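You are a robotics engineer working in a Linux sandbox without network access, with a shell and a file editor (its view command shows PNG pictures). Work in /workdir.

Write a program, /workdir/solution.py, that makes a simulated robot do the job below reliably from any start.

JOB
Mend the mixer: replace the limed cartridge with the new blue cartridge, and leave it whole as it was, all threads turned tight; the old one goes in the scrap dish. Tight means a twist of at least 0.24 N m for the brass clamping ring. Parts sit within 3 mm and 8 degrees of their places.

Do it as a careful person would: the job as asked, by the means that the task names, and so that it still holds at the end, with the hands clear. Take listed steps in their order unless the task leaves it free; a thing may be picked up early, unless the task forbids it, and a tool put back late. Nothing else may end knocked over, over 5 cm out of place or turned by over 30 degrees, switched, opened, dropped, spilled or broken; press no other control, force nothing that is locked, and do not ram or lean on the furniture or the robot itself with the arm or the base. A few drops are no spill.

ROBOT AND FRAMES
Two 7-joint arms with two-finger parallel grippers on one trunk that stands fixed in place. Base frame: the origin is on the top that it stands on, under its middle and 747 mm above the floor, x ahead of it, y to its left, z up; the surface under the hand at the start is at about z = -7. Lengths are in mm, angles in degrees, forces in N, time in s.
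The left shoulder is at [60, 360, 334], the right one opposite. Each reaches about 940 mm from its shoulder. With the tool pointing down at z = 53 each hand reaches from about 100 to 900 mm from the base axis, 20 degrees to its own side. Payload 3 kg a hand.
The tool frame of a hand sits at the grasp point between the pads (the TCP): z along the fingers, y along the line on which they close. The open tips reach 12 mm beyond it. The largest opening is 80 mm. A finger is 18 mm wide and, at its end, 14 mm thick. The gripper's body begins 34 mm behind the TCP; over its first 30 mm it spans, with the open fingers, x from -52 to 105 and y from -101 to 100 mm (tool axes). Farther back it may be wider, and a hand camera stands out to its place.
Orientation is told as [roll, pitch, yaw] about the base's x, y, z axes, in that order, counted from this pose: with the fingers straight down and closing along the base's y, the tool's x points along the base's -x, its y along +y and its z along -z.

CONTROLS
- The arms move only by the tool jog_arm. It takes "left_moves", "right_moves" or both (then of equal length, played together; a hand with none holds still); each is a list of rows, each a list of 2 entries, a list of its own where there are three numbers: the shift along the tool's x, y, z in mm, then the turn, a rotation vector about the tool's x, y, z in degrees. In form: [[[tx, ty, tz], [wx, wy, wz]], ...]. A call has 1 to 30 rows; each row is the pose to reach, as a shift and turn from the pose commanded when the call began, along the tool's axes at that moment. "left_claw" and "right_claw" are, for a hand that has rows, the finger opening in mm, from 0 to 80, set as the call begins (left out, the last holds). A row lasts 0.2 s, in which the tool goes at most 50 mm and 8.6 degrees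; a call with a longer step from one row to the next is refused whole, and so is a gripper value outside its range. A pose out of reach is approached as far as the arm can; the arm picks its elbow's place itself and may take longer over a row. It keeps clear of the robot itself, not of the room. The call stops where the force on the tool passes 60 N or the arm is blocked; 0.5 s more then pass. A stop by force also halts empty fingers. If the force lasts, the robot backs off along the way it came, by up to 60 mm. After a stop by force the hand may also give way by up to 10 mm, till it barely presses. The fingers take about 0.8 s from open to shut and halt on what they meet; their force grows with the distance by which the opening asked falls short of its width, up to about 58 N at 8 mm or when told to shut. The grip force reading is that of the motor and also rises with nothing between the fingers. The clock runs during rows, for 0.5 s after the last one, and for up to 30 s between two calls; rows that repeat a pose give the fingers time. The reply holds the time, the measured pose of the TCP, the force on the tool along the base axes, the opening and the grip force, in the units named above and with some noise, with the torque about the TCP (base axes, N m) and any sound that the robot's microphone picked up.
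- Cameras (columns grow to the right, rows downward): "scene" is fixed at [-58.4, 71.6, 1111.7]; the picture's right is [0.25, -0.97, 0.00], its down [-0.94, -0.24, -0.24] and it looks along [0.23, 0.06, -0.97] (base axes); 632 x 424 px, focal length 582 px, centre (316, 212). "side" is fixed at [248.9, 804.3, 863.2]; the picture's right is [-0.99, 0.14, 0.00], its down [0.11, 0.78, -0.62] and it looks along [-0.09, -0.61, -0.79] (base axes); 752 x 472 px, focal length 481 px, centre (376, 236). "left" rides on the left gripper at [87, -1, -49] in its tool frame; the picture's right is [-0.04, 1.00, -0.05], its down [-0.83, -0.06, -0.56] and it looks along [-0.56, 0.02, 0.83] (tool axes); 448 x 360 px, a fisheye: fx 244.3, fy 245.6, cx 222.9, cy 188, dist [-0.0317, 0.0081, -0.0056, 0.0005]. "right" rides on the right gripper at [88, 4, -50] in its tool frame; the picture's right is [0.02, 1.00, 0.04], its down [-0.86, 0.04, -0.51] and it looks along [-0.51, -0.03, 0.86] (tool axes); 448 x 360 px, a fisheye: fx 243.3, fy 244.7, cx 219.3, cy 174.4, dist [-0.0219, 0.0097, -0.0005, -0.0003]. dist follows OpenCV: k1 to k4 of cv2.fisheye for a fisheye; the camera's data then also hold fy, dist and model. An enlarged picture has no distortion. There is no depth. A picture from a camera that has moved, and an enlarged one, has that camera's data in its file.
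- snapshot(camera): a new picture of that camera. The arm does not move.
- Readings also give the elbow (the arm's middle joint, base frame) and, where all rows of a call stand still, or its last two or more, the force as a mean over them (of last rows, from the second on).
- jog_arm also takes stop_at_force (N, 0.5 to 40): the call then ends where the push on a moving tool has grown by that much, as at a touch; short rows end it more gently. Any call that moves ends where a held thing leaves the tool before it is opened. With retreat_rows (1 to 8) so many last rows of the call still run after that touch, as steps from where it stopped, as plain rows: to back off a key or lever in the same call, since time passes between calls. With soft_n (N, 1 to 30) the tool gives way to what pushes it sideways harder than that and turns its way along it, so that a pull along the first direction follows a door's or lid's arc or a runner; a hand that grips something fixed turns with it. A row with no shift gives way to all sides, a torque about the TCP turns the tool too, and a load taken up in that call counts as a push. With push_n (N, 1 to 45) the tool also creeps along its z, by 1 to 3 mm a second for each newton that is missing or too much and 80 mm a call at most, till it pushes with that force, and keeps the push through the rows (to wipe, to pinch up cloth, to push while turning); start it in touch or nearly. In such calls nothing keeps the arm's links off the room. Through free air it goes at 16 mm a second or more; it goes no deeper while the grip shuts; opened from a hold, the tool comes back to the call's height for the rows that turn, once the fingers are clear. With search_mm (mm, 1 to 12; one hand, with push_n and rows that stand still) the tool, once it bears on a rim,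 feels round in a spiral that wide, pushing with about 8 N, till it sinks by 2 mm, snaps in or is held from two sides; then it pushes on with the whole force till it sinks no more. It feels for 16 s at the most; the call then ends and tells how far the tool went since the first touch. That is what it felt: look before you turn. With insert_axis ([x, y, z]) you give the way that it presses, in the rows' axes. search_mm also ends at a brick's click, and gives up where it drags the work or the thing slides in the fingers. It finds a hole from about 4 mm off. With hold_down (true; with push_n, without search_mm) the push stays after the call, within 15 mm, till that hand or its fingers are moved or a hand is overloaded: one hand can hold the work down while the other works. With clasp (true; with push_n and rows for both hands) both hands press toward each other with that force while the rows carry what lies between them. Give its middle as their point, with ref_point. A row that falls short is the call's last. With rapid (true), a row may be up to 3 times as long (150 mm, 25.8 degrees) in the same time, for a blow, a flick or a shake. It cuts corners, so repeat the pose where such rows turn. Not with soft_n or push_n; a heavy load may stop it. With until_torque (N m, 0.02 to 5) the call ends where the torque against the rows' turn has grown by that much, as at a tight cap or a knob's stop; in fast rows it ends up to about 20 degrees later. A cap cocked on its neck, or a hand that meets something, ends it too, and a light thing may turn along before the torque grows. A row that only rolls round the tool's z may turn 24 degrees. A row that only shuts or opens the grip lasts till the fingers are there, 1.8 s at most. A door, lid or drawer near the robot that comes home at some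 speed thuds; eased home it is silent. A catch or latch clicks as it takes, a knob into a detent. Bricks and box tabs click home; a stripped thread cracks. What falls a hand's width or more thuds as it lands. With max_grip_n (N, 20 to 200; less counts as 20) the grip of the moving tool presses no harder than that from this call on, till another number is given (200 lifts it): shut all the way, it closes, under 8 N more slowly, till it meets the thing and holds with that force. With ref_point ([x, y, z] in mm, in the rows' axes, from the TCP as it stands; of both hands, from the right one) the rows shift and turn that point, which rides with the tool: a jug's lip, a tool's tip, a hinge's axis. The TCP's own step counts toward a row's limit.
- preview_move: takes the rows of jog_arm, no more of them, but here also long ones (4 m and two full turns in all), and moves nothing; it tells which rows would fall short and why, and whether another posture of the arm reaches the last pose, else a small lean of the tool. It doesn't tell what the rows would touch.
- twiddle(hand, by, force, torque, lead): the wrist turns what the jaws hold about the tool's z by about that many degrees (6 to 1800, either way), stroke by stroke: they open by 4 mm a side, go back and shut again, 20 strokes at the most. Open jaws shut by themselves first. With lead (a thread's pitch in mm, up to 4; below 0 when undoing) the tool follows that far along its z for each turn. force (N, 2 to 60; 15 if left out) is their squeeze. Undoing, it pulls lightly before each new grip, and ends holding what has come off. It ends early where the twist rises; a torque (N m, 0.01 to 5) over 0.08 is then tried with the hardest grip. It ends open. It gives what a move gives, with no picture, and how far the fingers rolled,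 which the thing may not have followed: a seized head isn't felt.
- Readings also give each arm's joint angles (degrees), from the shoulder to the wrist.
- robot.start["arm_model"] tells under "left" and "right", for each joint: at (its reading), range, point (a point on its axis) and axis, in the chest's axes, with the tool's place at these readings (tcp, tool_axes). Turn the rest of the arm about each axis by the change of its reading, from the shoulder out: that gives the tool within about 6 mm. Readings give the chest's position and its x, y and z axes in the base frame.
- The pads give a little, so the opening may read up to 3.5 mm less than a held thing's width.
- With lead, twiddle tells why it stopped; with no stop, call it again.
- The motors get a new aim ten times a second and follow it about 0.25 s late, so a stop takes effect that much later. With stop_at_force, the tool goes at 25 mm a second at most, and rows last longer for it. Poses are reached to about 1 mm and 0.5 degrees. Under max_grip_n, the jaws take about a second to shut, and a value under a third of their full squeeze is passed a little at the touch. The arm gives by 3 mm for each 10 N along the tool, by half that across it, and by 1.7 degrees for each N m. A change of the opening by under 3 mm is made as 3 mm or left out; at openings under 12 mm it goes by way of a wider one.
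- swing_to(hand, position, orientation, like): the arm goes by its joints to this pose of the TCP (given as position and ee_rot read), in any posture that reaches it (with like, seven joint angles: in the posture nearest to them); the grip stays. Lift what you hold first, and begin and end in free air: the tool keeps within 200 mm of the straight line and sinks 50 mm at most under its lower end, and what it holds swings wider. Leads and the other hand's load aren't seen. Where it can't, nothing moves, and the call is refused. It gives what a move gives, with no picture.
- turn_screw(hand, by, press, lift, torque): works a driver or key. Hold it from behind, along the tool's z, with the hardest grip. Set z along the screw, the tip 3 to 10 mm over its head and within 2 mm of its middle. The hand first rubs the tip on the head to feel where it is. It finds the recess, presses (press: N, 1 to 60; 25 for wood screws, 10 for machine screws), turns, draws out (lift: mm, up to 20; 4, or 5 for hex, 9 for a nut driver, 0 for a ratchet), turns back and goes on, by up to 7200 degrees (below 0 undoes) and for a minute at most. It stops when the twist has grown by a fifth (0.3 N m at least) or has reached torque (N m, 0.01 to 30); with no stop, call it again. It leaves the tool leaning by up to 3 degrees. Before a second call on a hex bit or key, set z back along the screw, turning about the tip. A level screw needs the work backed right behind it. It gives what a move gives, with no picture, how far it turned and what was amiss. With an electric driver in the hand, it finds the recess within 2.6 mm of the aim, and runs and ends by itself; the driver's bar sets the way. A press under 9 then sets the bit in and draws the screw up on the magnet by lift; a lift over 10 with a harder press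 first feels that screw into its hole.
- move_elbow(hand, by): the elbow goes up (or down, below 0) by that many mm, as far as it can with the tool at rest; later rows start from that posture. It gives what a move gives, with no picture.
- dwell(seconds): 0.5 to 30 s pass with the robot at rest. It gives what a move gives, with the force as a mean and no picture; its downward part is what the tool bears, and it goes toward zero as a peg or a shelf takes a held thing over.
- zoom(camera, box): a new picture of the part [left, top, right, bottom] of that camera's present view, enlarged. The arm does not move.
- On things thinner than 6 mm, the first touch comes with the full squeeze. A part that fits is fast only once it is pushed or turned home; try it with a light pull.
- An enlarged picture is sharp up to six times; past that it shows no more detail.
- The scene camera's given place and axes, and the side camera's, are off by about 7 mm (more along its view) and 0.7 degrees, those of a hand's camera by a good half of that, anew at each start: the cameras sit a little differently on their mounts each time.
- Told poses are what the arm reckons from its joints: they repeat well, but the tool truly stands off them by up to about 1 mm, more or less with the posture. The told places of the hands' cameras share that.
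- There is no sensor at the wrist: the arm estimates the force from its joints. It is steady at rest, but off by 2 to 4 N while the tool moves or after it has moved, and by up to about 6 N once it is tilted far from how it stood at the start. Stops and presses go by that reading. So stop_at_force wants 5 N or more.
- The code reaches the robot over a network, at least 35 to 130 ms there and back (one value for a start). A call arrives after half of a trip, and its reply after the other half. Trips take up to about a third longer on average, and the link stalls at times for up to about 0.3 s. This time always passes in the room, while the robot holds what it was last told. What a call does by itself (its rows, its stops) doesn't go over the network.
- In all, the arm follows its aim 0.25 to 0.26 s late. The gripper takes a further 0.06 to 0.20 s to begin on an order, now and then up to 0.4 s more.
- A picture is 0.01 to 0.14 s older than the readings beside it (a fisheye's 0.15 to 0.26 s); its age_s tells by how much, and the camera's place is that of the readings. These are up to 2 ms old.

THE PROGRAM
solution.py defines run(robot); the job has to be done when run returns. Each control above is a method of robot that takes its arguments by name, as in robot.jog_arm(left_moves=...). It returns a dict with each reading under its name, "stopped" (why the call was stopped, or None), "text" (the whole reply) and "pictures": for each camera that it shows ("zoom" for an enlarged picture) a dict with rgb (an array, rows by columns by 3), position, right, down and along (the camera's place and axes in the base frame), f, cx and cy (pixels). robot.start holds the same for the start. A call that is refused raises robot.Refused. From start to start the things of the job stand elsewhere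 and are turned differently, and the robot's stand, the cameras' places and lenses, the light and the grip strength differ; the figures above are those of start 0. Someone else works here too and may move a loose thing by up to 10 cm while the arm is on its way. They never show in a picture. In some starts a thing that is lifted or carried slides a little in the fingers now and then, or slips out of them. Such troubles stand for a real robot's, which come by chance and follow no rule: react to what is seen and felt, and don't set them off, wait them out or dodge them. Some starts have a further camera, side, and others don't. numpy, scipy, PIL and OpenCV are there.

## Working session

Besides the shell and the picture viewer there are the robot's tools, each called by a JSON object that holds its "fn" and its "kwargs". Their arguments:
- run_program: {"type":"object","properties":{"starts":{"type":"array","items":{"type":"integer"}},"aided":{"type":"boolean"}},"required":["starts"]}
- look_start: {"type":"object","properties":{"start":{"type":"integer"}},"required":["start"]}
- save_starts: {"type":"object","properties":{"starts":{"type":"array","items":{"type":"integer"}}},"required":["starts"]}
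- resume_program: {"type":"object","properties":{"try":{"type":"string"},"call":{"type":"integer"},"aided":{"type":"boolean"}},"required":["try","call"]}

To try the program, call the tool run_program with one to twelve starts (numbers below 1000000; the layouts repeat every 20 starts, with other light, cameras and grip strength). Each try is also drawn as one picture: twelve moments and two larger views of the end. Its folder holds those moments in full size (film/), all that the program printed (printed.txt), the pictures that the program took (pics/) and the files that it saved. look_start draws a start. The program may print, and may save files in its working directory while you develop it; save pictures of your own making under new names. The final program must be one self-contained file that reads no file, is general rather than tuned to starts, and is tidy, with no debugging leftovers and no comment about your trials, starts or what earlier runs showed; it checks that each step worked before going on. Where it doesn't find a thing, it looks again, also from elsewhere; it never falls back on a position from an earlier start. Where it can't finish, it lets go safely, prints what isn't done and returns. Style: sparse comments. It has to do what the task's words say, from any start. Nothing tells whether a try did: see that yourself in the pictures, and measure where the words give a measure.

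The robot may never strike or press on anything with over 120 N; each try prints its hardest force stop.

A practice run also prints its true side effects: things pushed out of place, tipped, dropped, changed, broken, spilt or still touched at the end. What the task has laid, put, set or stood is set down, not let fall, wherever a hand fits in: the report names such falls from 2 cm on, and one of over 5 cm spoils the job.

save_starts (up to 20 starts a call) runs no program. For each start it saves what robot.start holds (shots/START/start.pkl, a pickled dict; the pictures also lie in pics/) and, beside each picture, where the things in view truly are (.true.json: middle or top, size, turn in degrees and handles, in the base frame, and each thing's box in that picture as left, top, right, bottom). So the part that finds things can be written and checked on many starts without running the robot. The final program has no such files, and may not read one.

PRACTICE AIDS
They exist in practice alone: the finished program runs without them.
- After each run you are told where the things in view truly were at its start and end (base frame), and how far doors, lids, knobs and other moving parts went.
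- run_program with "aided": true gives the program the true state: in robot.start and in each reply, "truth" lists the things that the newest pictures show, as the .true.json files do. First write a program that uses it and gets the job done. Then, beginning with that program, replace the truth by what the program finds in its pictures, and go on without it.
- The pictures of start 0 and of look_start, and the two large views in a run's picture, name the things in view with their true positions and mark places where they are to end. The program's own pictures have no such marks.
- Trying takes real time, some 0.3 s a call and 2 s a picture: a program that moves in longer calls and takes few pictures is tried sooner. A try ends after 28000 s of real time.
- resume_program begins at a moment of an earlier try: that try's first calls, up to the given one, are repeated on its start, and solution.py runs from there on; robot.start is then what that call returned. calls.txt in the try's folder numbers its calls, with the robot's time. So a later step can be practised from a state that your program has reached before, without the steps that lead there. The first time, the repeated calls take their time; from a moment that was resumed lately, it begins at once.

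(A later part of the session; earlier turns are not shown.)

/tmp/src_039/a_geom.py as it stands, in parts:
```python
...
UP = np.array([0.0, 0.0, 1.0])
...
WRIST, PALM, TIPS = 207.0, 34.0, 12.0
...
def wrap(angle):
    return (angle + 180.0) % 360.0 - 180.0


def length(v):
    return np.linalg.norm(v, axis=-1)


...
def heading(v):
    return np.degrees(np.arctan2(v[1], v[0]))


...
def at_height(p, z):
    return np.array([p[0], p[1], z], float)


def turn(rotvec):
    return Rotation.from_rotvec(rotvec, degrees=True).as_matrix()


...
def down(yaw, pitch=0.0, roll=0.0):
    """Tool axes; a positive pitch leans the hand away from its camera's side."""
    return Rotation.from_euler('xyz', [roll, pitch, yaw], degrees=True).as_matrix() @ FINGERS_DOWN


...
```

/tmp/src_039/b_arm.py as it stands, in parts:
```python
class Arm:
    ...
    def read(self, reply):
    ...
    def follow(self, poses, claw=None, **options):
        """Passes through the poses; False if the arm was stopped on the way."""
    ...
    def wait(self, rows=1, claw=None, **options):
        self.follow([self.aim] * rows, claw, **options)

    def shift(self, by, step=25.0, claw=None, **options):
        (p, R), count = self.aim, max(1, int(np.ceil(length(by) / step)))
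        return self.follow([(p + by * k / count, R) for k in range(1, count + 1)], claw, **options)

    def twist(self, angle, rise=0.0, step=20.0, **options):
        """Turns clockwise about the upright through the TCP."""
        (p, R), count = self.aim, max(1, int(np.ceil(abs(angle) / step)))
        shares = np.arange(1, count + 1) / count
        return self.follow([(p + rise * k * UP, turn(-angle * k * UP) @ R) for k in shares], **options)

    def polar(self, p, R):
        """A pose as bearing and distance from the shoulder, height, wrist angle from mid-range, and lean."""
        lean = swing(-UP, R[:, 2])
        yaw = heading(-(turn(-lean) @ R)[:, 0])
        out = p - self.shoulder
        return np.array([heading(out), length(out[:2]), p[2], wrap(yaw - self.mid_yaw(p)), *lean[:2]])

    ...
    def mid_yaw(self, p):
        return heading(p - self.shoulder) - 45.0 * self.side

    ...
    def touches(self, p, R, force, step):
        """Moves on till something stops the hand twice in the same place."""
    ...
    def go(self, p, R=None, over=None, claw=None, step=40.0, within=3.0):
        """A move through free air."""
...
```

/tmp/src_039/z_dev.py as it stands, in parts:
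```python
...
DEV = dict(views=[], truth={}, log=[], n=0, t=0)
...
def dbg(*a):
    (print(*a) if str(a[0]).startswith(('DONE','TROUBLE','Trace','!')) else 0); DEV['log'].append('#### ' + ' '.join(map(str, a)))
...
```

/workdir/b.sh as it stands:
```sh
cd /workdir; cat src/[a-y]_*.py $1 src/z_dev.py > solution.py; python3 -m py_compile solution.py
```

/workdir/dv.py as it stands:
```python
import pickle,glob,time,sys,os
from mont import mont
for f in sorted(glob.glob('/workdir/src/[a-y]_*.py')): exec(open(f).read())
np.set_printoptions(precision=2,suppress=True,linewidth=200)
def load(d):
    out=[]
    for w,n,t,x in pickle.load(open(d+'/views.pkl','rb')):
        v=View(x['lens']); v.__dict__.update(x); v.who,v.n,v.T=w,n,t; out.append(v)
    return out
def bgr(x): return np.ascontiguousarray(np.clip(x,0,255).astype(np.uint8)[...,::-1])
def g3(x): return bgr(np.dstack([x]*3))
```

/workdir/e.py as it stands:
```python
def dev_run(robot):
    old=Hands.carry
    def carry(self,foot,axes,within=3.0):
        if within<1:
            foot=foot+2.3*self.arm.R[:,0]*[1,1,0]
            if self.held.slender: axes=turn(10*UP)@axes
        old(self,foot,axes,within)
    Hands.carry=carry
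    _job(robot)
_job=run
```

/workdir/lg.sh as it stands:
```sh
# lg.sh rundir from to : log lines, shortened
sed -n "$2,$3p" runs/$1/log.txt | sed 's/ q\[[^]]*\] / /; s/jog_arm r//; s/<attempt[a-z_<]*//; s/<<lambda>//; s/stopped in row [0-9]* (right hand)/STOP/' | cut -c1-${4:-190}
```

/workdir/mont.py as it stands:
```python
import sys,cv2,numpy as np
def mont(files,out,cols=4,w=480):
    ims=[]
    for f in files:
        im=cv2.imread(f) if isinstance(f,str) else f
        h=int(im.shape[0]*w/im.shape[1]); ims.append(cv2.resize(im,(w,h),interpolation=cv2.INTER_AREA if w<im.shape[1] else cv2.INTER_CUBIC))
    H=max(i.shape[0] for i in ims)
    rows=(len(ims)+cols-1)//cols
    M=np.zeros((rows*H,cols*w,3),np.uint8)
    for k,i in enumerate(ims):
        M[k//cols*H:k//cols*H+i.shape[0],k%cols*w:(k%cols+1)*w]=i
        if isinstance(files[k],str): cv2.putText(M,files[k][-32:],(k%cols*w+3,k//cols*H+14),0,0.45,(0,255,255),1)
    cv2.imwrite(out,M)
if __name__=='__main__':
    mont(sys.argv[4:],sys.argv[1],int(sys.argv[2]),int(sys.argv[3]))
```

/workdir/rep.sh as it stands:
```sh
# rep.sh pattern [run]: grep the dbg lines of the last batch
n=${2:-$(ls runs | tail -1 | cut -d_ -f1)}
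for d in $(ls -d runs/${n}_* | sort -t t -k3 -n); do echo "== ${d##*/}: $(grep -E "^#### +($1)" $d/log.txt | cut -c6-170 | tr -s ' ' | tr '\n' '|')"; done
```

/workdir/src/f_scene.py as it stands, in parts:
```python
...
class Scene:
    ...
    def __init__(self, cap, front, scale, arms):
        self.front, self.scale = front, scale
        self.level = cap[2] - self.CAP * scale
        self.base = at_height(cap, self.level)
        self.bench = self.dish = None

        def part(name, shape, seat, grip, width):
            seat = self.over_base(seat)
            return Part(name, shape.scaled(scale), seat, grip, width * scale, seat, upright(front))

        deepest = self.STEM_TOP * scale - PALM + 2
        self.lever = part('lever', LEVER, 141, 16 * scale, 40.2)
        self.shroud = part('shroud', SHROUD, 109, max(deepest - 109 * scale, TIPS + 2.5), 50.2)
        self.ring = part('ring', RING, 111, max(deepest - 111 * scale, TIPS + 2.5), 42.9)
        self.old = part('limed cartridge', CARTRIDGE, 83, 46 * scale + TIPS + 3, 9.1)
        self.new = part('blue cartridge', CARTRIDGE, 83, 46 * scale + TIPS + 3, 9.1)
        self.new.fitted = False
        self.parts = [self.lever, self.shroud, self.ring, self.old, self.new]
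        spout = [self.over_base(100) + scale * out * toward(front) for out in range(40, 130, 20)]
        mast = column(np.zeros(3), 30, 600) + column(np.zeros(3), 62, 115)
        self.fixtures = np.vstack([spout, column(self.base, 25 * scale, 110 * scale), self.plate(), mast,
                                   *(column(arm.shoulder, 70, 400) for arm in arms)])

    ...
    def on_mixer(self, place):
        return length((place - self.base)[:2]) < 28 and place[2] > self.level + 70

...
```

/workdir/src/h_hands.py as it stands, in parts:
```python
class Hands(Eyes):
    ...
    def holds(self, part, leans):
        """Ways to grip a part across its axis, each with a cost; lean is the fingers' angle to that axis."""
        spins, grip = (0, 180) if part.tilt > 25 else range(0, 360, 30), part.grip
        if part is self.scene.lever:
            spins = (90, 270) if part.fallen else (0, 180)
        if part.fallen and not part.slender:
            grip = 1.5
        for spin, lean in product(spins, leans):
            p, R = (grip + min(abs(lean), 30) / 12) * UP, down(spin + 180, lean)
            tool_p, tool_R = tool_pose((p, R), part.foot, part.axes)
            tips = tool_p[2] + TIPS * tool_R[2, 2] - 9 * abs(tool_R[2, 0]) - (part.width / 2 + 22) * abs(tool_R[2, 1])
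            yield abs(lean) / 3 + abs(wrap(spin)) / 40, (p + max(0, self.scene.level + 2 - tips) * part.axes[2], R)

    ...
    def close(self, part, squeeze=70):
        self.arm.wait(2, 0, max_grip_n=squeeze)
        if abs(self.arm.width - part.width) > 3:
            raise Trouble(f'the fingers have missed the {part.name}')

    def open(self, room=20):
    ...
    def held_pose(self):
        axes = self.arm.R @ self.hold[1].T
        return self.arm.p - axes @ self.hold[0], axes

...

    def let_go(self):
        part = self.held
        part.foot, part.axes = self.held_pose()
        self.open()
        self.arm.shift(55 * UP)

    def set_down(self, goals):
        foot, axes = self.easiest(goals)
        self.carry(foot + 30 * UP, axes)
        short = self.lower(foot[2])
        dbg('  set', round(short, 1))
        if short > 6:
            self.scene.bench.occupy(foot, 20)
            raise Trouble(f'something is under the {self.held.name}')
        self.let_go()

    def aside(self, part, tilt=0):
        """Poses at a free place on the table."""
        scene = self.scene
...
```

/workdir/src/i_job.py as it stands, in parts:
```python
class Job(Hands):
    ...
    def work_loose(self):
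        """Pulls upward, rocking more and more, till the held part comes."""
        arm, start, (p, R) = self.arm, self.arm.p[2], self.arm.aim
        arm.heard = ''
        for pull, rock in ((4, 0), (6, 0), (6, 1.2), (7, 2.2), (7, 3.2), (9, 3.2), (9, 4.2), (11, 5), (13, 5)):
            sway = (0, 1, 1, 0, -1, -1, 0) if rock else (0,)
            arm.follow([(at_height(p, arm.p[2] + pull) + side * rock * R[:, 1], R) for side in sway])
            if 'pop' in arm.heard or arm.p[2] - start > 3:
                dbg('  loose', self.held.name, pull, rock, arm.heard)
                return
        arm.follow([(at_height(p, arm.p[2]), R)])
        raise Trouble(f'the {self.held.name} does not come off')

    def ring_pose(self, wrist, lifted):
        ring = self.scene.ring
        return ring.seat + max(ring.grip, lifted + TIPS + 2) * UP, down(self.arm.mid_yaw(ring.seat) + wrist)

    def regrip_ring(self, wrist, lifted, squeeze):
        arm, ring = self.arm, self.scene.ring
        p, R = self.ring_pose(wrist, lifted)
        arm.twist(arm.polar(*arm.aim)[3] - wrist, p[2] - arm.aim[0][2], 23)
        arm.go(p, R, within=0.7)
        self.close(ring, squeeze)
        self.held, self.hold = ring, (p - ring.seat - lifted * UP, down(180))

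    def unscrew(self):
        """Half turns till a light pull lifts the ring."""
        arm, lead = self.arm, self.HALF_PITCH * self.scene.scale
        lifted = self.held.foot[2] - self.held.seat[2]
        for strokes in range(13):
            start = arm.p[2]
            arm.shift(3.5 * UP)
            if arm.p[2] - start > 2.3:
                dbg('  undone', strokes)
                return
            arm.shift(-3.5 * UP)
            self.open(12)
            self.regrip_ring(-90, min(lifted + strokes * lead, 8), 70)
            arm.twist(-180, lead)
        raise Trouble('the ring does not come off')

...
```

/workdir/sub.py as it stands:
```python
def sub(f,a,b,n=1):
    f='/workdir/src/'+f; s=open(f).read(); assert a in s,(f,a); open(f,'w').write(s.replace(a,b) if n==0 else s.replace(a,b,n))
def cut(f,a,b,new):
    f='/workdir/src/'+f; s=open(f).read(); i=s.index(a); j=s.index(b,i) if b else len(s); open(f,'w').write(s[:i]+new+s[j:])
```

```bash
cd /workdir && cp e.py e_offsets.py && cat > e_mini.py <<'E'
def mini(robot):
    a=Arm.__new__(Arm); a.robot,a.hand,a.side,a.heard=robot,'right',-1,''
    a.shoulder=np.array([60.,-360,0]); a.read(robot.start); a.aim=a.p,a.R
    return a
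def show(a,tag,*names):
    print(tag,a.p,a.force,a.width,a.reply['right_grip_force'],[(t.get('centre'),t.get('tilt')) for n,t in DEV['truth'].items() if any(k in n for k in names)])
E
cat e_mini.py > e.py; cat >> e.py <<'E'
def dev_run(robot):
    a=mini(robot); N=('shroud',) if a.width>46 else ('ring',)
    print(robot.start.keys())
    a.wait(1,a.width+20); show(a,'open',*N)
    a.shift(5*UP); show(a,'up',*N)
    a.shift(-5*UP); show(a,'back',*N)
    for k in range(4):
        a.shift(-1*UP); show(a,'down',*N)
    a.shift(3*a.R[:,1]); show(a,'side',*N)
    a.shift(-6*a.R[:,1]); show(a,'side',*N)
    a.shift(3*a.R[:,1]); show(a,'side',*N)
    a.shift(20*UP); show(a,'up',*N)
E
sh b.sh e.py
```

```text
(no output)
```

{"fn": "resume_program", "kwargs": {"try": "041_start42", "call": 72, "aided": true}}

```text
start 42: the program ran to its end; ended at 110 s after 11 calls; force stops 0; side effects: the hand isn't clear of mixer shroud; picture: runs/042_start42/film.png
truly, at the start (base frame, mm): blue cartridge middle [105.0, 138.0, 28.0], turned -75.0 degrees; chrome shroud middle [265.0, 206.0, 111.0], turned -82.0 degrees; mixer lever middle [232.0, 201.0, 145.0], turned -82.0 degrees; scrap dish top [211.0, -18.0, -6.0], turned -132.0 degrees; basin mixer leaflet middle [512.0, 592.0, 114.0], turned -67.0 degrees
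truly, at the end (base frame, mm): blue cartridge middle [105.0, 138.0, 28.0], turned -75.0 degrees; brass clamping ring middle [265.0, 206.0, 108.0], turned -82.0 degrees; chrome shroud middle [436.0, 137.0, 2.0], turned -60.0 degrees; mixer lever middle [327.0, 65.0, 4.0], turned -82.0 degrees; limed cartridge middle [264.0, 205.0, 112.0], turned -82.0 degrees; scrap dish top [211.0, -18.0, -6.0], turned -132.0 degrees; red scrap dish middle [211.0, -18.0, 1.0], turned -132.0 degrees; basin mixer leaflet middle [512.0, 592.0, 114.0], turned -67.0 degrees
dict_keys(['stopped', 'text', 'time_s', 'left_position', 'left_ee_rot', 'left_force', 'left_wrist_torque', 'left_grip_width', 'left_grip_force', 'left_joint angles', 'left_elbow', 'right_position', 'right_ee_rot', 'right_force', 'right_wrist_torque', 'right_grip_width', 'right_grip_force', 'right_joint angles', 'right_elbow', "right joints allow a turn about the tool's z of", 'chest position', 'chest axes', 'stopped in row 4 (right hand)', 'truth', 'pictures', 'arm_model'])
open [440.1 129.6   9.1] [-0.2  0.4 -0.4] 69.9 0.1 [([435.0, 138.0, 3.0], 1)]
up [439.8 129.3  13.6] [ 0.   1.9 -0.3] 69.9 0.0 [([435.0, 138.0, 8.0], 1)]
back [440.  129.8   9.5] [ 1.6  0.2 -1.1] 69.9 0.0 [([435.0, 138.0, 3.0], 1)]
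down [440.2 129.9   9. ] [1.2 0.3 1. ] 69.9 0.1 [([435.0, 138.0, 3.0], 1)]
down [440.4 129.5   8.7] [1.1 1.  3.6] 69.9 0.3 [([435.0, 138.0, 3.0], 1)]
down [440.1 130.6   8.6] [0.9 0.6 5. ] 69.9 0.2 [([435.0, 138.0, 4.0], 4)]
down [440.1 130.7   8.6] [0.  0.2 7.7] 69.9 0.0 [([435.0, 138.0, 4.0], 4)]
side [438.5 133.3   8.2] [0.6 2.5 5.9] 69.9 0.8 [([434.0, 141.0, 8.0], 14)]
side [440.7 128.3   8.6] [-1.1  2.1  7.5] 70.2 1.2 [([436.0, 137.0, 2.0], 0)]
side [440.2 129.1   4.4] [ 0.3  1.  -0.1] 69.9 0.1 [([436.0, 137.0, 2.0], 0)]
up [439.3 128.9  24.9] [ 1.5 -1.  -0.7] 69.9 0.0 [([436.0, 137.0, 2.0], 0)]
calls 11 time 110.2
```

{"fn": "resume_program", "kwargs": {"try": "041_start44", "call": 123, "aided": true}}

```text
start 44: the program ran to its end; ended at 189 s after 11 calls; force stops 0; side effects: the hand isn't clear of mixer ring; picture: runs/043_start44/film.png
truly, at the start (base frame, mm): blue cartridge middle [244.0, 48.0, 34.0], turned 164.0 degrees; chrome shroud middle [304.0, 216.0, 115.0], turned -87.0 degrees; mixer lever middle [271.0, 214.0, 148.0], turned -87.0 degrees; scrap dish top [257.0, -73.0, 0.0], turned -105.0 degrees; basin mixer leaflet middle [621.0, 606.0, 128.0], turned -103.0 degrees
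truly, at the end (base frame, mm): blue cartridge middle [244.0, 48.0, 34.0], turned 164.0 degrees; brass clamping ring middle [374.0, 2.0, 3.0], turned -176.0 degrees; chrome shroud middle [510.0, 120.0, 8.0], turned -30.0 degrees; mixer lever middle [386.0, 83.0, 9.0], turned -87.0 degrees; limed cartridge middle [303.0, 216.0, 115.0], turned -87.0 degrees; scrap dish top [257.0, -73.0, 0.0], turned -105.0 degrees; red scrap dish middle [257.0, -73.0, 7.0], turned -105.0 degrees
dict_keys(['stopped', 'text', 'time_s', 'left_position', 'left_ee_rot', 'left_force', 'left_wrist_torque', 'left_grip_width', 'left_grip_force', 'left_joint angles', 'left_elbow', 'right_position', 'right_ee_rot', 'right_force', 'right_wrist_torque', 'right_grip_width', 'right_grip_force', 'right_joint angles', 'right_elbow', "right joints allow a turn about the tool's z of", 'chest position', 'chest axes', 'stopped in row 4 (right hand)', 'truth', 'pictures', 'arm_model'])
open [374.8  -4.9   9.8] [1.3 1.8 0.3] 61.9 0.8 []
up [374.8  -5.6  14.3] [ 1.2  1.2 -1.5] 61.9 0.0 []
back [375.4  -5.8   9.8] [0.4 0.8 0. ] 61.9 0.0 []
down [375.4  -5.6   9.6] [0.4 0.5 3.4] 61.9 0.1 []
down [375.5  -5.2   9.4] [-0.4  0.   6. ] 61.9 0.0 []
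down [375.4  -4.8   9.3] [0.8 0.1 8.2] 61.9 0.1 []
down [375.4  -4.8   9.2] [-0.1 -0.2 10.7] 61.9 0.0 []
side [375.2  -6.5   9.4] [-0.2  2.4 10.5] 61.9 1.2 []
side [375.6  -2.7   8.6] [-0.8 -2.5  9.2] 61.6 0.1 []
side [375.6  -2.7   8.6] [0.  4.5 6.6] 61.6 0.0 []
up [374.5  -5.8  25.1] [ 0.7  0.4 -1.7] 61.9 0.1 []
calls 11 time 188.6
```

```bash
cd /workdir && cat e_mini.py > e.py; cat >> e.py <<'E'
def dev_run(robot):
    a=mini(robot); N=('shroud',) if a.width>46 else ('ring',)
    a.shift(-2.5*UP); show(a,'down',*N)
    a.wait(1,a.width+20); show(a,'open',*N)
    a.shift(55*UP); show(a,'up',*N)
E
sh b.sh e.py
```

```text
(no output)
```

{"fn": "resume_program", "kwargs": {"try": "041_start42", "call": 72, "aided": true}}

```text
start 42: the program ran to its end; ended at 105 s after 3 calls; force stops 0; side effects: none; picture: runs/044_start42/film.png
truly, at the start (base frame, mm): blue cartridge middle [105.0, 138.0, 28.0], turned -75.0 degrees; chrome shroud middle [265.0, 206.0, 111.0], turned -82.0 degrees; mixer lever middle [232.0, 201.0, 145.0], turned -82.0 degrees; scrap dish top [211.0, -18.0, -6.0], turned -132.0 degrees; basin mixer leaflet middle [512.0, 592.0, 114.0], turned -67.0 degrees
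truly, at the end (base frame, mm): blue cartridge middle [105.0, 138.0, 28.0], turned -75.0 degrees; brass clamping ring middle [265.0, 206.0, 108.0], turned -82.0 degrees; chrome shroud middle [441.0, 130.0, 2.0], turned -60.0 degrees; mixer lever middle [327.0, 65.0, 4.0], turned -82.0 degrees; limed cartridge middle [264.0, 205.0, 112.0], turned -82.0 degrees; scrap dish top [211.0, -18.0, -6.0], turned -132.0 degrees; red scrap dish middle [211.0, -18.0, 1.0], turned -132.0 degrees; basin mixer leaflet middle [512.0, 592.0, 114.0], turned -67.0 degrees
down [440.5 130.1   9.2] [-0.7 -1.   6.3] 49.9 37.6 [([440.0, 130.0, 2.0], 0)]
open [440.4 130.    9.1] [0.8 0.  0. ] 69.9 0.1 [([441.0, 130.0, 2.0], 0)]
up [439.5 129.   61.9] [ 0.4 -0.1 -0.9] 69.9 0.1 [([441.0, 130.0, 2.0], 0)]
calls 3 time 104.8
```

{"fn": "resume_program", "kwargs": {"try": "041_start44", "call": 123, "aided": true}}

```text
start 44: the program ran to its end; ended at 183 s after 3 calls; force stops 0; side effects: mixer ring is still touched; picture: runs/045_start44/film.png
truly, at the start (base frame, mm): blue cartridge middle [244.0, 48.0, 34.0], turned 164.0 degrees; chrome shroud middle [304.0, 216.0, 115.0], turned -87.0 degrees; mixer lever middle [271.0, 214.0, 148.0], turned -87.0 degrees; scrap dish top [257.0, -73.0, 0.0], turned -105.0 degrees; basin mixer leaflet middle [621.0, 606.0, 128.0], turned -103.0 degrees
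truly, at the end (base frame, mm): blue cartridge middle [244.0, 48.0, 34.0], turned 164.0 degrees; brass clamping ring middle [375.0, 4.0, 56.0], turned -176.0 degrees; chrome shroud middle [510.0, 120.0, 8.0], turned -30.0 degrees; mixer lever middle [386.0, 83.0, 9.0], turned -87.0 degrees; limed cartridge middle [303.0, 216.0, 115.0], turned -87.0 degrees; scrap dish top [257.0, -73.0, 0.0], turned -105.0 degrees; red scrap dish middle [257.0, -73.0, 7.0], turned -105.0 degrees
down [375.1  -4.4   9.6] [1.2 0.9 5.2] 41.8 43.6 [([375.0, -5.0, 3.0], 0)]
open [375.1  -4.4   9.6] [1.3 1.8 0.1] 61.9 0.5 [([375.0, 5.0, 4.0], 3)]
up [375.1  -6.2  61.8] [ 0.3  0.9 -1.6] 61.9 0.0 [([375.0, 3.0, 56.0], 3)]
calls 3 time 183.0
```

```bash
cd /workdir && cat e_mini.py > e.py; cat >> e.py <<'E'
def dev_run(robot):
    a=mini(robot); N=('shroud',) if a.width>46 else ('ring',)
    a.wait(1,a.width+6); show(a,'open',*N)
    z=a.p[2]
    for k in range(3):
        a.shift(-3*UP); show(a,'down',*N)
        a.wait(1,a.width+6); show(a,'open',*N)
        if a.p[2]<z-1.8: break
    a.shift(55*UP); show(a,'up',*N)
E
sh b.sh e.py
```

```text
(no output)
```

{"fn": "resume_program", "kwargs": {"try": "041_start42", "call": 72, "aided": true}}

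```text
start 42: the program ran to its end; ended at 110 s after 8 calls; force stops 0; side effects: none; picture: runs/046_start42/film.png
truly, at the start (base frame, mm): blue cartridge middle [105.0, 138.0, 28.0], turned -75.0 degrees; chrome shroud middle [265.0, 206.0, 111.0], turned -82.0 degrees; mixer lever middle [232.0, 201.0, 145.0], turned -82.0 degrees; scrap dish top [211.0, -18.0, -6.0], turned -132.0 degrees; basin mixer leaflet middle [512.0, 592.0, 114.0], turned -67.0 degrees
truly, at the end (base frame, mm): blue cartridge middle [105.0, 138.0, 28.0], turned -75.0 degrees; brass clamping ring middle [265.0, 206.0, 108.0], turned -82.0 degrees; chrome shroud middle [437.0, 136.0, 2.0], turned -61.0 degrees; mixer lever middle [327.0, 65.0, 4.0], turned -82.0 degrees; limed cartridge middle [264.0, 205.0, 112.0], turned -82.0 degrees; scrap dish top [211.0, -18.0, -6.0], turned -132.0 degrees; red scrap dish middle [211.0, -18.0, 1.0], turned -132.0 degrees; basin mixer leaflet middle [512.0, 592.0, 114.0], turned -67.0 degrees
open [440.1 129.6   9.1] [-0.2  0.4 -0.5] 56.0 0.1 [([439.0, 132.0, 3.0], 1)]
down [440.2 130.9   8.6] [ 0.2 -0.5  4.4] 56.0 0.2 [([439.0, 133.0, 4.0], 4)]
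open [440.  131.    8.6] [0.7 0.  0.1] 61.8 0.1 [([437.0, 136.0, 3.0], 1)]
down [440.1 131.3   8.3] [-1.7  0.  10.3] 62.1 0.8 [([437.0, 136.0, 3.0], 2)]
open [440.1 131.2   8.2] [0.5 0.4 0. ] 67.9 0.0 [([436.0, 138.0, 3.0], 1)]
down [439.9 129.8   2.4] [0.8 1.9 2.5] 67.9 0.4 [([437.0, 136.0, 2.0], 0)]
open [440.1 129.5   2.4] [0.7 1.3 0.1] 73.7 0.0 [([437.0, 136.0, 2.0], 0)]
up [439.8 129.2  54.6] [ 0.1  0.8 -0.1] 73.7 0.0 [([437.0, 136.0, 2.0], 0)]
calls 8 time 110.5
```

{"fn": "resume_program", "kwargs": {"try": "041_start44", "call": 123, "aided": true}}

```text
start 44: the program ran to its end; ended at 189 s after 8 calls; force stops 0; side effects: mixer ring is still touched; picture: runs/047_start44/film.png
truly, at the start (base frame, mm): blue cartridge middle [244.0, 48.0, 34.0], turned 164.0 degrees; chrome shroud middle [304.0, 216.0, 115.0], turned -87.0 degrees; mixer lever middle [271.0, 214.0, 148.0], turned -87.0 degrees; scrap dish top [257.0, -73.0, 0.0], turned -105.0 degrees; basin mixer leaflet middle [621.0, 606.0, 128.0], turned -103.0 degrees
truly, at the end (base frame, mm): blue cartridge middle [244.0, 48.0, 34.0], turned 164.0 degrees; brass clamping ring middle [374.0, 6.0, 49.0], turned -176.0 degrees; chrome shroud middle [510.0, 120.0, 8.0], turned -30.0 degrees; mixer lever middle [386.0, 83.0, 9.0], turned -87.0 degrees; limed cartridge middle [303.0, 216.0, 115.0], turned -87.0 degrees; scrap dish top [257.0, -73.0, 0.0], turned -105.0 degrees; red scrap dish middle [257.0, -73.0, 7.0], turned -105.0 degrees
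open [374.8  -4.9   9.7] [1.4 1.9 0.3] 47.9 0.8 [([375.0, -2.0, 4.0], 3)]
down [375.4  -4.7   9.6] [0.  1.4 7.2] 47.9 0.0 [([375.0, -2.0, 4.0], 3)]
open [375.4  -4.6   9.5] [0.8 1.2 0.6] 54.0 0.0 [([375.0, 1.0, 4.0], 3)]
down [376.2  -3.6   9.5] [-0.4  1.6 14.8] 54.0 0.1 [([376.0, 2.0, 5.0], 6)]
open [376.2  -3.4   9.4] [1.2 0.8 1.2] 60.0 0.0 [([376.0, 5.0, 4.0], 2)]
down [376.7  -2.8   9.2] [ 0.6  3.1 20.4] 59.7 0.0 [([376.0, 6.0, 4.0], 4)]
open [376.7  -2.6   9.2] [0.1 1.1 0.1] 65.7 0.1 [([376.0, 9.0, 3.0], 2)]
up [374.6  -5.9  55.5] [-0.7  0.1 -1.6] 65.7 0.1 [([374.0, 6.0, 49.0], 2)]
calls 8 time 189.0
```

```bash
cd /workdir && cat e_mini.py > e.py; cat >> e.py <<'E'
def dev_run(robot):
    a=mini(robot); N=('shroud',) if a.width>46 else ('ring',)
    a.wait(1,a.width+20); show(a,'open',*N)
    p,R=a.p,a.R
    for depth,sway in ((3.5,0),(4,4),(6,4),(8,4),(10,4)):
        a.follow([(p-depth*UP+side*sway*R[:,1],R) for side in ((0,1,1,0,-1,-1,0) if sway else (0,))]); show(a,'sway',*N)
        if a.p[2]<p[2]-1.7: break
    a.shift(55*UP); show(a,'up',*N)
E
sh b.sh e.py
```

```text
(no output)
```

{"fn": "resume_program", "kwargs": {"try": "041_start42", "call": 72, "aided": true}}

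```text
start 42: the program ran to its end; ended at 107 s after 4 calls; force stops 0; side effects: none; picture: runs/048_start42/film.png
truly, at the start (base frame, mm): blue cartridge middle [105.0, 138.0, 28.0], turned -75.0 degrees; chrome shroud middle [265.0, 206.0, 111.0], turned -82.0 degrees; mixer lever middle [232.0, 201.0, 145.0], turned -82.0 degrees; scrap dish top [211.0, -18.0, -6.0], turned -132.0 degrees; basin mixer leaflet middle [512.0, 592.0, 114.0], turned -67.0 degrees
truly, at the end (base frame, mm): blue cartridge middle [105.0, 138.0, 28.0], turned -75.0 degrees; brass clamping ring middle [265.0, 206.0, 108.0], turned -82.0 degrees; chrome shroud middle [435.0, 136.0, 2.0], turned -63.0 degrees; mixer lever middle [327.0, 65.0, 4.0], turned -82.0 degrees; limed cartridge middle [264.0, 205.0, 112.0], turned -82.0 degrees; scrap dish top [211.0, -18.0, -6.0], turned -132.0 degrees; red scrap dish middle [211.0, -18.0, 1.0], turned -132.0 degrees; basin mixer leaflet middle [512.0, 592.0, 114.0], turned -67.0 degrees
open [440.1 129.6   9.1] [-0.2  0.4 -0.4] 69.9 0.1 [([435.0, 138.0, 3.0], 1)]
sway [440.2 129.6   8.8] [-1.1  0.7  4.7] 69.9 0.0 [([435.0, 138.0, 3.0], 2)]
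sway [440.  128.9   4.3] [-0.4  1.   0. ] 69.9 0.1 [([435.0, 136.0, 2.0], 0)]
up [439.4 128.9  59.6] [ 0.6 -1.  -0.7] 69.9 0.1 [([435.0, 136.0, 2.0], 0)]
calls 4 time 106.6
```

{"fn": "resume_program", "kwargs": {"try": "041_start44", "call": 123, "aided": true}}

```text
start 44: the program ran to its end; ended at 191 s after 7 calls; force stops 0; side effects: none; picture: runs/049_start44/film.png
truly, at the start (base frame, mm): blue cartridge middle [244.0, 48.0, 34.0], turned 164.0 degrees; chrome shroud middle [304.0, 216.0, 115.0], turned -87.0 degrees; mixer lever middle [271.0, 214.0, 148.0], turned -87.0 degrees; scrap dish top [257.0, -73.0, 0.0], turned -105.0 degrees; basin mixer leaflet middle [621.0, 606.0, 128.0], turned -103.0 degrees
truly, at the end (base frame, mm): blue cartridge middle [244.0, 48.0, 34.0], turned 164.0 degrees; brass clamping ring middle [373.0, 1.0, 3.0], turned -179.0 degrees; chrome shroud middle [510.0, 120.0, 8.0], turned -30.0 degrees; mixer lever middle [386.0, 83.0, 9.0], turned -87.0 degrees; limed cartridge middle [303.0, 216.0, 115.0], turned -87.0 degrees; scrap dish top [257.0, -73.0, 0.0], turned -105.0 degrees; red scrap dish middle [257.0, -73.0, 7.0], turned -105.0 degrees
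open [374.8  -4.9   9.8] [1.5 1.8 0.3] 61.9 0.8 [([375.0, 5.0, 4.0], 3)]
sway [375.3  -4.4   9.5] [1.3 1.1 7.5] 61.9 0.0 [([375.0, 5.0, 4.0], 4)]
sway [375.3  -3.5   8.6] [1.2 4.8 7.5] 61.6 0.0 [([375.0, 5.0, 11.0], 23)]
sway [375.4  -3.    8.6] [-0.3  4.4 10.6] 61.9 0.1 [([375.0, 6.0, 11.0], 24)]
sway [375.4  -3.4   8.6] [-1.1  2.  19.1] 61.9 0.0 [([375.0, 6.0, 11.0], 24)]
sway [375.4  -3.4   8.6] [-2.6  0.3 25.1] 61.9 0.0 [([375.0, 6.0, 11.0], 24)]
up [374.5  -6.   54.3] [-0.1  0.6 -0.9] 61.9 0.0 [([373.0, 1.0, 3.0], 0)]
calls 7 time 190.6
```

```bash
cd /workdir && sh rep.sh 'on|press|tight|!' 041 | sed 's/\[[^]]*\]//g' | cut -c1-420; sh rep.sh 'tq ([0-9]{1,2}|1[0-7][0-9]) ' 041
```

```text
== 041_start31:  on blue cartridge -0.9 | press  | on ring 3.1 | tight 5| on shroud 0.2 | press snap  | on lever -0.7 snap |
== 041_start42: ! unscrew the clamping ring: the right hand cannot get to |! unscrew the clamping ring: something is in the way of the ring|! unscrew the clamping ring: something is in the way of the ring|! unscrew the clamping ring: something is in the way of the ring|
== 041_start43:  on blue cartridge 6.9 | on2 6.3 | on blue cartridge 6.4 | on2 5.5 | on blue cartridge 5.7 | on2 5.7 |! put in the blue cartridge: the blue cartridge does not go on| on blue cartridge 0.0 | press  | on ring 5.2 | tight 7| on shroud 1.4 | press snap  | on lever 0.6 | press snap  |
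== 041_start44: ! put the limed cartridge in the scrap dish: the fingers have missed the limed cartridge| on blue cartridge 0.5 | press  |! screw the clamping ring tight: the ring is not to be found|! screw the clamping ring tight: the ring is not to be found|! screw the clamping ring tight: the hand cannot get at the ring|! screw the clamping ring tight: the hand cannot get at the ring|
== 041_start45:  on blue cartridge 0.2 | press  | on ring 7.9 | on2 4.7 | tight 6| on shroud 1.5 | press snap  | on lever 1.5 | press snap  |
== 041_start46:  on blue cartridge -0.0 | press  | on ring 4.6 | tight 7| on shroud 0.1 | press snap  | on lever 1.5 | press snap  |
== 041_start47: ! put in the blue cartridge: the hand cannot get at the blue cartridge|! put in the blue cartridge: the hand cannot get at the blue cartridge|! put in the blue cartridge: the hand cannot get at the blue cartridge|! put in the blue cartridge: the hand cannot get at the blue cartridge|
== 041_start48:  on blue cartridge -0.0 | press  | on ring 5.4 | tight 5| on shroud 0.1 snap | on lever 1.3 | press snap  |
== 041_start49: ! put in the blue cartridge: the blue cartridge cannot be brought to its place| on blue cartridge 0.1 | press  | on ring 4.2 | tight 6| on shroud 1.2 | press snap  | on lever 0.5 | press snap  |
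== 041_start50:  on blue cartridge 0.1 | press  | on ring 4.4 | tight 5| on shroud 1.6 | press snap  | on lever 0.9 | press snap  |
== 041_start52:  on blue cartridge -0.2 | press  | on ring 3.5 | tight 5| on shroud 0.1 | press snap  | on lever 0.7 | press snap  |
== 041_start53:  on blue cartridge 0.2 | press  | on ring 4.8 | tight 6| on shroud 1.2 | press snap  | on lever 0.8 | press snap  |
== 041_start31:  tq 77 [-0.04, 0.44, 0.47, 1.25] 0.06|
== 041_start42: 
== 041_start43:  tq 40 [0.06, 0.18, 0.61] 0.06|
== 041_start44: 
== 041_start45:  tq 24 [-0.04, -0.08, -0.09, -0.09, 0.27, 0.49, 0.47] -0.05|
== 041_start46:  tq 166 [0.04, 0.41, 0.46, 0.38, 0.51, 0.48, 0.5] 0.19| tq 4 [0.24, 0.43, 0.87] 0.23|
== 041_start47: 
== 041_start48:  tq 101 [-0.04, 0.13, 0.06, 0.23, 0.43, 0.45, 0.4] -0.04|
== 041_start49:  tq 61 [0.02, 0.67] -0.07|
== 041_start50:  tq 69 [0.05, 0.65] -0.01|
== 041_start52:  tq 122 [0.04, 0.2, 0.29, 1.18] 0.06|
== 041_start53:  tq 44 [0.14, 0.04, -0.02, -0.02, 0.25, 0.54, 0.63] 0.09|
```

```bash
cd /workdir && grep -n "close<" runs/041_start42/log.txt | cut -c1-60 | sed -n 2p;  sh lg.sh 041_start44 136 145 150
cat e_mini.py > e.py; cat >> e.py <<'E'
def dev_run(robot):
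    a=mini(robot); N=('shroud',) if a.width>60 else ('ring',)
    p,R=a.aim
    a.wait(2,0,max_grip_n=22); show(a,'close',*N)
    if N[0]=='ring': a.twist(-180,0.8)
    a.shift(4*UP); a.shift(60*UP,8); show(a,'up',*N)
    lv=-10 if N[0]=='shroud' else -4
    a.go(np.array([440,130,lv+25]),down(a.mid_yaw(np.array([440,130,0]))),over=190)
    a.touches(a.aim[0]-20*UP,a.aim[1],7,1.2); show(a,'set',*N)
    def where(): return np.array([t for n,t in DEV['truth'].items() if N[0] in n][0]['centre'],float)
    w=a.width
    for force in (22,70):
      out=[]
      for k in range(30):
        c=where(); wd=a.width
        a.wait(1,w+10); d=length(where()-c)
        out.append(f'{wd}'+('*' if d>2.5 else ''))
        if d>2.5:
            p,R=a.p,a.R
            for depth,sway in ((3.5,0),(4,4),(6,4),(8,4),(8,4),(8,4)):
                a.follow([(p-depth*UP+side*sway*R[:,1],R) for side in ((0,1,1,0,-1,-1,0) if sway else (0,))]); show(a,'sway',*N)
                if a.p[2]<p[2]-1.7: break
            a.shift(30*UP); show(a,'up',*N)
            a.go(at_height(where(),a.p[2]))
        a.go(at_height(where(),lv+17.5),turn(0.7*UP*(1 if force<30 else -1))@a.aim[1])
        a.wait(2,0,max_grip_n=force)
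      print(force,*out)
E
sh b.sh e.py
```

```text
76:62 close<take<pick_up<put_aside jog_arm r t86.3 {'max_gri
107 unscrew<pick_up<put_aside<take_off  t154.0  p[304.5, 215.8, 122.8] [-0.1, 0.0, -157.7] F[-0.7, -0.9, -0.1] Tz-0.01 w41.8/44.2  
108 unscrew<pick_up<put_aside<take_off  t154.8  p[304.5, 215.8, 122.8] [-0.1, 0.0, -157.9] F[0.3, 1.2, -7.5] Tz0.01 w41.8/44.6  
109 unscrew<pick_up<put_aside<take_off  t155.7  p[304.5, 215.8, 122.8] [-0.1, -0.1, -157.9] F[-1.0, -1.5, -0.1] Tz0.0 w41.8/44.3  
110 open<unscrew<pick_up<put_aside  t156.7 {'right_claw': 53.8} p[304.5, 215.9, 122.8] [0.4, -0.1, -157.9] F[0.0, -0.1, -0.1] Tz0.01 w54.0/0.0  
111 regrip_ring<unscrew<pick_up<put_aside  t158.9  p[304.9, 215.7, 122.0] [-0.3, 0.5, 21.4] F[0.3, 0.5, 0.4] Tz0.1 w54.0/0.0  
112 regrip_ring<unscrew<pick_up<put_aside  t159.7  p[304.6, 215.8, 121.9] [-0.4, 0.5, 22.0] F[0.4, 0.4, 0.5] Tz0.09 w54.0/0.1  
113 close<regrip_ring<unscrew<pick_up  t161.4 {'max_grip_n': 70, 'right_claw': 0.0} p[304.2, 216.1, 122.1] [-0.3, 0.4, 22.0] F[1.3, 0.8, 0.2] Tz0.06 w
114 unscrew<pick_up<put_aside<take_off  t163.8  p[304.9, 215.7, 124.2] [-0.1, -0.4, -157.9] F[0.0, 0.6, -0.6] Tz-0.06 w42.2/43.4  
115 unscrew<pick_up<put_aside<take_off  t164.6  p[305.0, 215.8, 126.7] [0.1, -0.4, -157.9] F[0.2, 0.3, -1.5] Tz0.07 w41.8/43.8  
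####   undone 5
```

{"fn": "resume_program", "kwargs": {"try": "041_start42", "call": 61, "aided": true}}

```text
start 42: the program ran to its end; ended at 314 s after 186 calls; force stops 0; side effects: mixer shroud is still touched; picture: runs/050_start42/film.png
truly, at the start (base frame, mm): blue cartridge middle [105.0, 138.0, 28.0], turned -75.0 degrees; chrome shroud middle [265.0, 206.0, 111.0], turned -82.0 degrees; mixer lever middle [232.0, 201.0, 145.0], turned -82.0 degrees; scrap dish top [211.0, -18.0, -6.0], turned -132.0 degrees; basin mixer leaflet middle [512.0, 592.0, 114.0], turned -67.0 degrees
truly, at the end (base frame, mm): blue cartridge middle [105.0, 138.0, 28.0], turned -75.0 degrees; brass clamping ring middle [265.0, 206.0, 108.0], turned -82.0 degrees; chrome shroud middle [409.0, 124.0, 2.0], turned 0.0 degrees; mixer lever middle [327.0, 65.0, 4.0], turned -82.0 degrees; limed cartridge middle [264.0, 205.0, 112.0], turned -82.0 degrees; scrap dish top [211.0, -18.0, -6.0], turned -132.0 degrees; red scrap dish middle [211.0, -18.0, 1.0], turned -132.0 degrees; basin mixer leaflet middle [512.0, 592.0, 114.0], turned -67.0 degrees
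close [265.6 206.  117.5] [ 1.  -0.3 -0.2] 50.2 22.4 [([265.0, 206.0, 111.0], 0)]
up [265.4 205.8 181.9] [1.2 1.5 0.4] 50.2 22.9 [([265.0, 206.0, 175.0], 0)]
set [440.9 130.5   8.9] [0.7 0.8 0.8] 50.2 22.1 [([441.0, 130.0, 2.0], 0)]
22 50.2 50.2 50.2 50.2 50.2 50.2 50.2 50.2 49.9 49.9 49.9 49.9 49.6 49.6 49.3 49.3 49.0 49.0 48.7 48.7 48.7 48.7 48.7 49.0 49.0 49.3 49.3 49.3 49.6 49.6
70 49.6 49.0 49.0 48.7 48.7 48.7 48.7 48.7 48.7 48.7 48.7 48.7 48.7 48.7 48.7 48.7 48.7 48.7 49.0 49.0 49.0 49.0 49.3 49.0 49.3 49.3 49.3 49.6 49.6 49.6
calls 186 time 313.9
```

{"fn": "resume_program", "kwargs": {"try": "041_start44", "call": 112, "aided": true}}

```text
start 44: the program ran to its end; ended at 180 s after 8 calls; force stops 0; side effects: mixer ring is still touched; picture: runs/051_start44/film.png
truly, at the start (base frame, mm): blue cartridge middle [244.0, 48.0, 34.0], turned 164.0 degrees; chrome shroud middle [304.0, 216.0, 115.0], turned -87.0 degrees; mixer lever middle [271.0, 214.0, 148.0], turned -87.0 degrees; scrap dish top [257.0, -73.0, 0.0], turned -105.0 degrees; basin mixer leaflet middle [621.0, 606.0, 128.0], turned -103.0 degrees
truly, at the end (base frame, mm): blue cartridge middle [244.0, 48.0, 34.0], turned 164.0 degrees; brass clamping ring middle [440.0, 132.0, 3.0], turned 101.0 degrees; chrome shroud middle [510.0, 120.0, 8.0], turned -30.0 degrees; mixer lever middle [386.0, 83.0, 9.0], turned -87.0 degrees; limed cartridge middle [303.0, 216.0, 115.0], turned -87.0 degrees; scrap dish top [257.0, -73.0, 0.0], turned -105.0 degrees; red scrap dish middle [257.0, -73.0, 7.0], turned -105.0 degrees
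close [304.2 216.1 122.2] [1.  0.4 0.5] 42.2 21.8 []
up [304.2 215.  187.4] [ 0.8  0.5 -1.9] 42.2 21.4 []
set [440.1 131.6   9.3] [1.  0.7 0. ] 42.2 22.0 []
Traceback (most recent call last):
  File "solution.py", line 1472, in run
    try: _run(Spy(robot))
         ~~~~^^^^^^^^^^^^
  File "solution.py", line 1409, in dev_run
    c=where(); wd=a.width
  File "solution.py", line 1404, in where
    def where(): return np.array([t for n,t in DEV['truth'].items() if N[0] in n][0]['centre'],float)
                                 ~~~~~~~~~~~~~~~~~~~~~~~~~~~~~~~~~~~~~~~~~~~~~~~~^^^
IndexError: list index out of range

calls 8 time 179.9
```

```bash
cd /workdir && python3 - <<'E'
from sub import *
sub('h_hands.py',"range(0, 360, 30), part.grip","range(15, 360, 30), part.grip")
sub('f_scene.py',"max(deepest - 111 * scale, TIPS + 2.5), 42.9)","max(deepest - 111 * scale, TIPS + 4.5), 42.2)")
sub('f_scene.py',"max(deepest - 109 * scale, TIPS + 2.5), 50.2)","max(deepest - 109 * scale, TIPS + 4.5), 49.5)")
cut('i_job.py','    def ring_pose(','    def unscrew(','''    def ring_pose(self, wrist, lifted):
        """A grip on two flats of the ring, near to that wrist angle."""
        ring, front = self.scene.ring, self.scene.front
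        flat = front + 15 + 30 * ((self.arm.mid_yaw(ring.seat) + wrist - front) // 30)
        return ring.seat + max(ring.grip, lifted + TIPS + 4) * UP, down(flat)

    def regrip_ring(self, wrist, lifted, squeeze):
        arm, ring = self.arm, self.scene.ring
        p, R = self.ring_pose(wrist, lifted)
        arm.twist(arm.polar(*arm.aim)[3] - arm.polar(p, R)[3], p[2] - arm.aim[0][2], 23)
        arm.go(p, R, within=0.7)
        self.close(ring, squeeze)
        self.held, self.hold = ring, (p - ring.seat - lifted * UP, down(180))

''')
sub('i_job.py',"min(lifted + strokes * lead, 8), 70)","min(lifted + strokes * lead, 7), 25 if 1 < strokes < 9 else 70)")
cut('h_hands.py','    def let_go(','    def set_down(','''    def let_go(self):
        part = self.held
        part.foot, part.axes = self.held_pose()
        self.open()
        if not (part.slender or part.fallen or self.scene.on_mixer(part.middle)):
            self.rub_off()
        self.arm.shift(55 * UP)

    def rub_off(self):
        """The open hand cannot sink if the part clings to a finger; it then rubs the part off on the table."""
        arm, p, R = self.arm, self.arm.p, self.arm.R
        for depth, sway in ((3.5, 0), (4, 4), (6, 4), (8, 4), (8, 4)):
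            arm.rock(p - depth * UP, R, sway)
            if arm.p[2] < p[2] - 1.6:
                return
            dbg('  clings', depth, arm.p - p)

''')
sub('b_arm.py',"""    def twist(self""","""    def rock(self, p, R, sway):
        self.follow([(p + side * sway * R[:, 1], R) for side in ((0, 1, 1, 0, -1, -1, 0) if sway else (0,))])

    def twist(self""")
sub('i_job.py',"""            sway = (0, 1, 1, 0, -1, -1, 0) if rock else (0,)
            arm.follow([(at_height(p, arm.p[2] + pull) + side * rock * R[:, 1], R) for side in sway])
""","""            arm.rock(at_height(p, arm.p[2] + pull), R, sway)
""")
sub('i_job.py',"for pull, rock in","for pull, sway in")
sub('i_job.py',"pull, rock, arm.heard","pull, sway, arm.heard")
E
grep -n "####" runs/041_start43/log.txt | grep -E "blue|lug|on2" | cut -c1-120; grep -n "####" runs/041_start49/log.txt | grep -E -A3 "locate blue" | cut -c1-120 | head -30
```

```text
247:#### locate blue cartridge [343.1  16.4  -2.5] [0. 0. 1.] [1.1 4.4 0.5] 0.53
248:#### lug 58.3 0.09
250:#### plan blue cartridge 1 [302.5 124.4 127.9] [ 0.  0. -1.]
253:####   still blue cartridge [-0.6  0.4 -0.3] 0.56
283:####   on blue cartridge 6.9  [0.6 0.7 6.9]
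287:####   on2 6.3  [0.2 0.7 6.3]
309:####   on blue cartridge 6.4  [0.5 0.6 6.4]
316:####   on2 5.5  [0.  0.7 5.5]
332:####   on blue cartridge 5.7  [0.6 0.5 5.7]
340:####   on2 5.7  [2.  0.2 5.7]
346:#### ! put in the blue cartridge: the blue cartridge does not go on
376:#### locate blue cartridge [258.7 -35.   -2.7] [0. 0. 1.] [-1.3 -0.4  0.1] 0.51
377:#### lug 12.0 0.3
379:#### plan blue cartridge 1 [302.5 124.4 127.9] [ 0.  0. -1.]
382:####   still blue cartridge [-0.5  0.3 -0.2] 0.57
416:####   on blue cartridge 0.0  [0.4 0.9 0. ]
261:#### locate blue cartridge [332.   12.5  -3. ] [0. 0. 1.] [ 2.   3.5 -0. ] 0.56
262:#### lug 158.8 0.34
264:#### plan blue cartridge 39 [279.2 -79.7 134.8] [ 0.  0. -1.]
267:####   still blue cartridge [-0.1  0.  -0.3] 0.64
--
308:#### locate blue cartridge [395.2  40.5  -2.9] [0. 0. 1.] [-0.2  0.1  0.6] 0.57
309:#### lug 118.8 0.46
311:#### plan blue cartridge 4 [279.2 -79.7 134.8] [ 0.  0. -1.]
314:####   still blue cartridge [ 0.4 -0.1 -0.3] 0.62
```

```bash
cd /workdir && cat > t15.py <<'E'
from dv import *
import re
for d in sorted(glob.glob('runs/%s_*'%sys.argv[1])):
    V=load(d); L=open(d+'/log.txt').read().split('\n'); out=[]
    for i,l in enumerate(L):
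        if l.startswith('#### lug'):
            n=int([x for x in L[:i] if x[:1].isdigit()][-1].split()[0])
            vs=[v for v in V if v.n<=n and v.who.startswith('look_round')][-3:]
            t=vs[-1].T['blue cartridge']; a,c=map(float,l.split()[2:4])
            out.append('%+.0f/%.2f %s'%(wrap(a-t['yaw']),c,[int(wrap(heading(v.eye-t['centre'])-t['yaw']+90)) for v in vs]))
    print(d[-2:],*out)
E
python3 t15.py '0[34][17]'; sh lg.sh 041_start49 262 285 150
```

```text
#### lug 158.8 0.34
201 plan<fetch<put_on<press_home preview_move right every row is in reach
#### plan blue cartridge 39 [279.2 -79.7 134.8] [ 0.  0. -1.]
202 travel<take<pick_up<fetch  t283.4 {'right_claw': 30.7} p[330.9, 11.9, 111.9] [0.0, 0.1, -141.1] F[0.3, -0.6, -0.9] Tz-0.1 w31.0/0.1  
203 take<pick_up<fetch<put_on zoom
####   still blue cartridge [-0.1  0.  -0.3] 0.64
204 take<pick_up<fetch<put_on  t286.9 {'stop_at_force': 12} p[331.6, 12.4, 60.9] [-0.1, 0.1, -141.1] F[-0.2, -1.8, 0.5] Tz-0.07 w31.0/0.1  
205 take<pick_up<fetch<put_on  t287.9  p[331.2, 12.1, 56.9] [-0.1, 0.1, -141.1] F[0.9, -1.5, 0.4] Tz-0.12 w31.0/0.0  
206 take<pick_up<fetch<put_on  t288.7  p[331.3, 12.0, 55.9] [-0.1, 0.0, -141.1] F[1.2, -1.3, 0.4] Tz-0.07 w31.0/0.1  
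207 take<pick_up<fetch<put_on  t289.5  p[332.0, 12.7, 56.0] [-0.1, 0.1, -141.1] F[1.5, -1.8, -0.4] Tz-0.04 w31.0/0.2  
208 close<take<pick_up<fetch  t290.9 {'max_grip_n': 70, 'right_claw': 0.0} p[332.0, 12.7, 55.9] [-0.1, 0.1, -141.1] F[1.5, -2.0, -0.3] Tz-0.04 w8.8/56
209 lift_clear<pick_up<fetch<put_on  t292.1  p[332.1, 12.8, 76.3] [-0.1, 0.0, -141.1] F[1.4, -2.5, -0.8] Tz-0.12 w8.8/56.0  
        T blue cartridge [333.0, 15.0, 54.0] y160.0 t0 z[18.0, 91.0]
210 check_hold<lift_clear<pick_up<fetch zoom
####   hold 12 [-0.5  0.3  0.3] [-0.1 -0.3 -0. ] 0.67 0.3
211 easiest<put_on<press_home preview_move right right hand would fall short: row 11, 12, 13, 14, 15 (row 11: joint 2, 7 at its end (1 is at the shoul
212 easiest<put_on<press_home preview_move right right hand would fall short: row 11, 12, 13, 14, 15 (row 11: joint 2, 7 at its end (1 is at the shoul
#### ! put in the blue cartridge: the blue cartridge cannot be brought to its place
213 lift_clear<recover  t294.2  p[332.0, 12.4, 95.9] [0.0, 0.0, -141.1] F[1.1, 0.1, -2.2] Tz-0.14 w8.8/55.9  
        T blue cartridge [333.0, 14.0, 74.0] y160.0 t0 z[38.0, 111.0]
214 check_hold<lift_clear<recover zoom
        T blue cartridge [333.0, 15.0, 74.0] y160.0 t0 z[38.0, 111.0]
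####   hold 12 [ 0.1  0.  -0.4] [ 0.1 -0.2  0. ] 0.64 0.2
215 easiest<set_down<recover preview_move right every row is in reachTraceback (most recent call last):
  File "/workdir/t15.py", line 4, in <module>
    V=load(d); L=open(d+'/log.txt').read().split('\n'); out=[]
  File "/workdir/dv.py", line 7, in load
    for w,n,t,x in pickle.load(open(d+'/views.pkl','rb')):
                               ~~~~^^^^^^^^^^^^^^^^^^^^^
FileNotFoundError: [Errno 2] No such file or directory: 'runs/031_start10/views.pkl'
```

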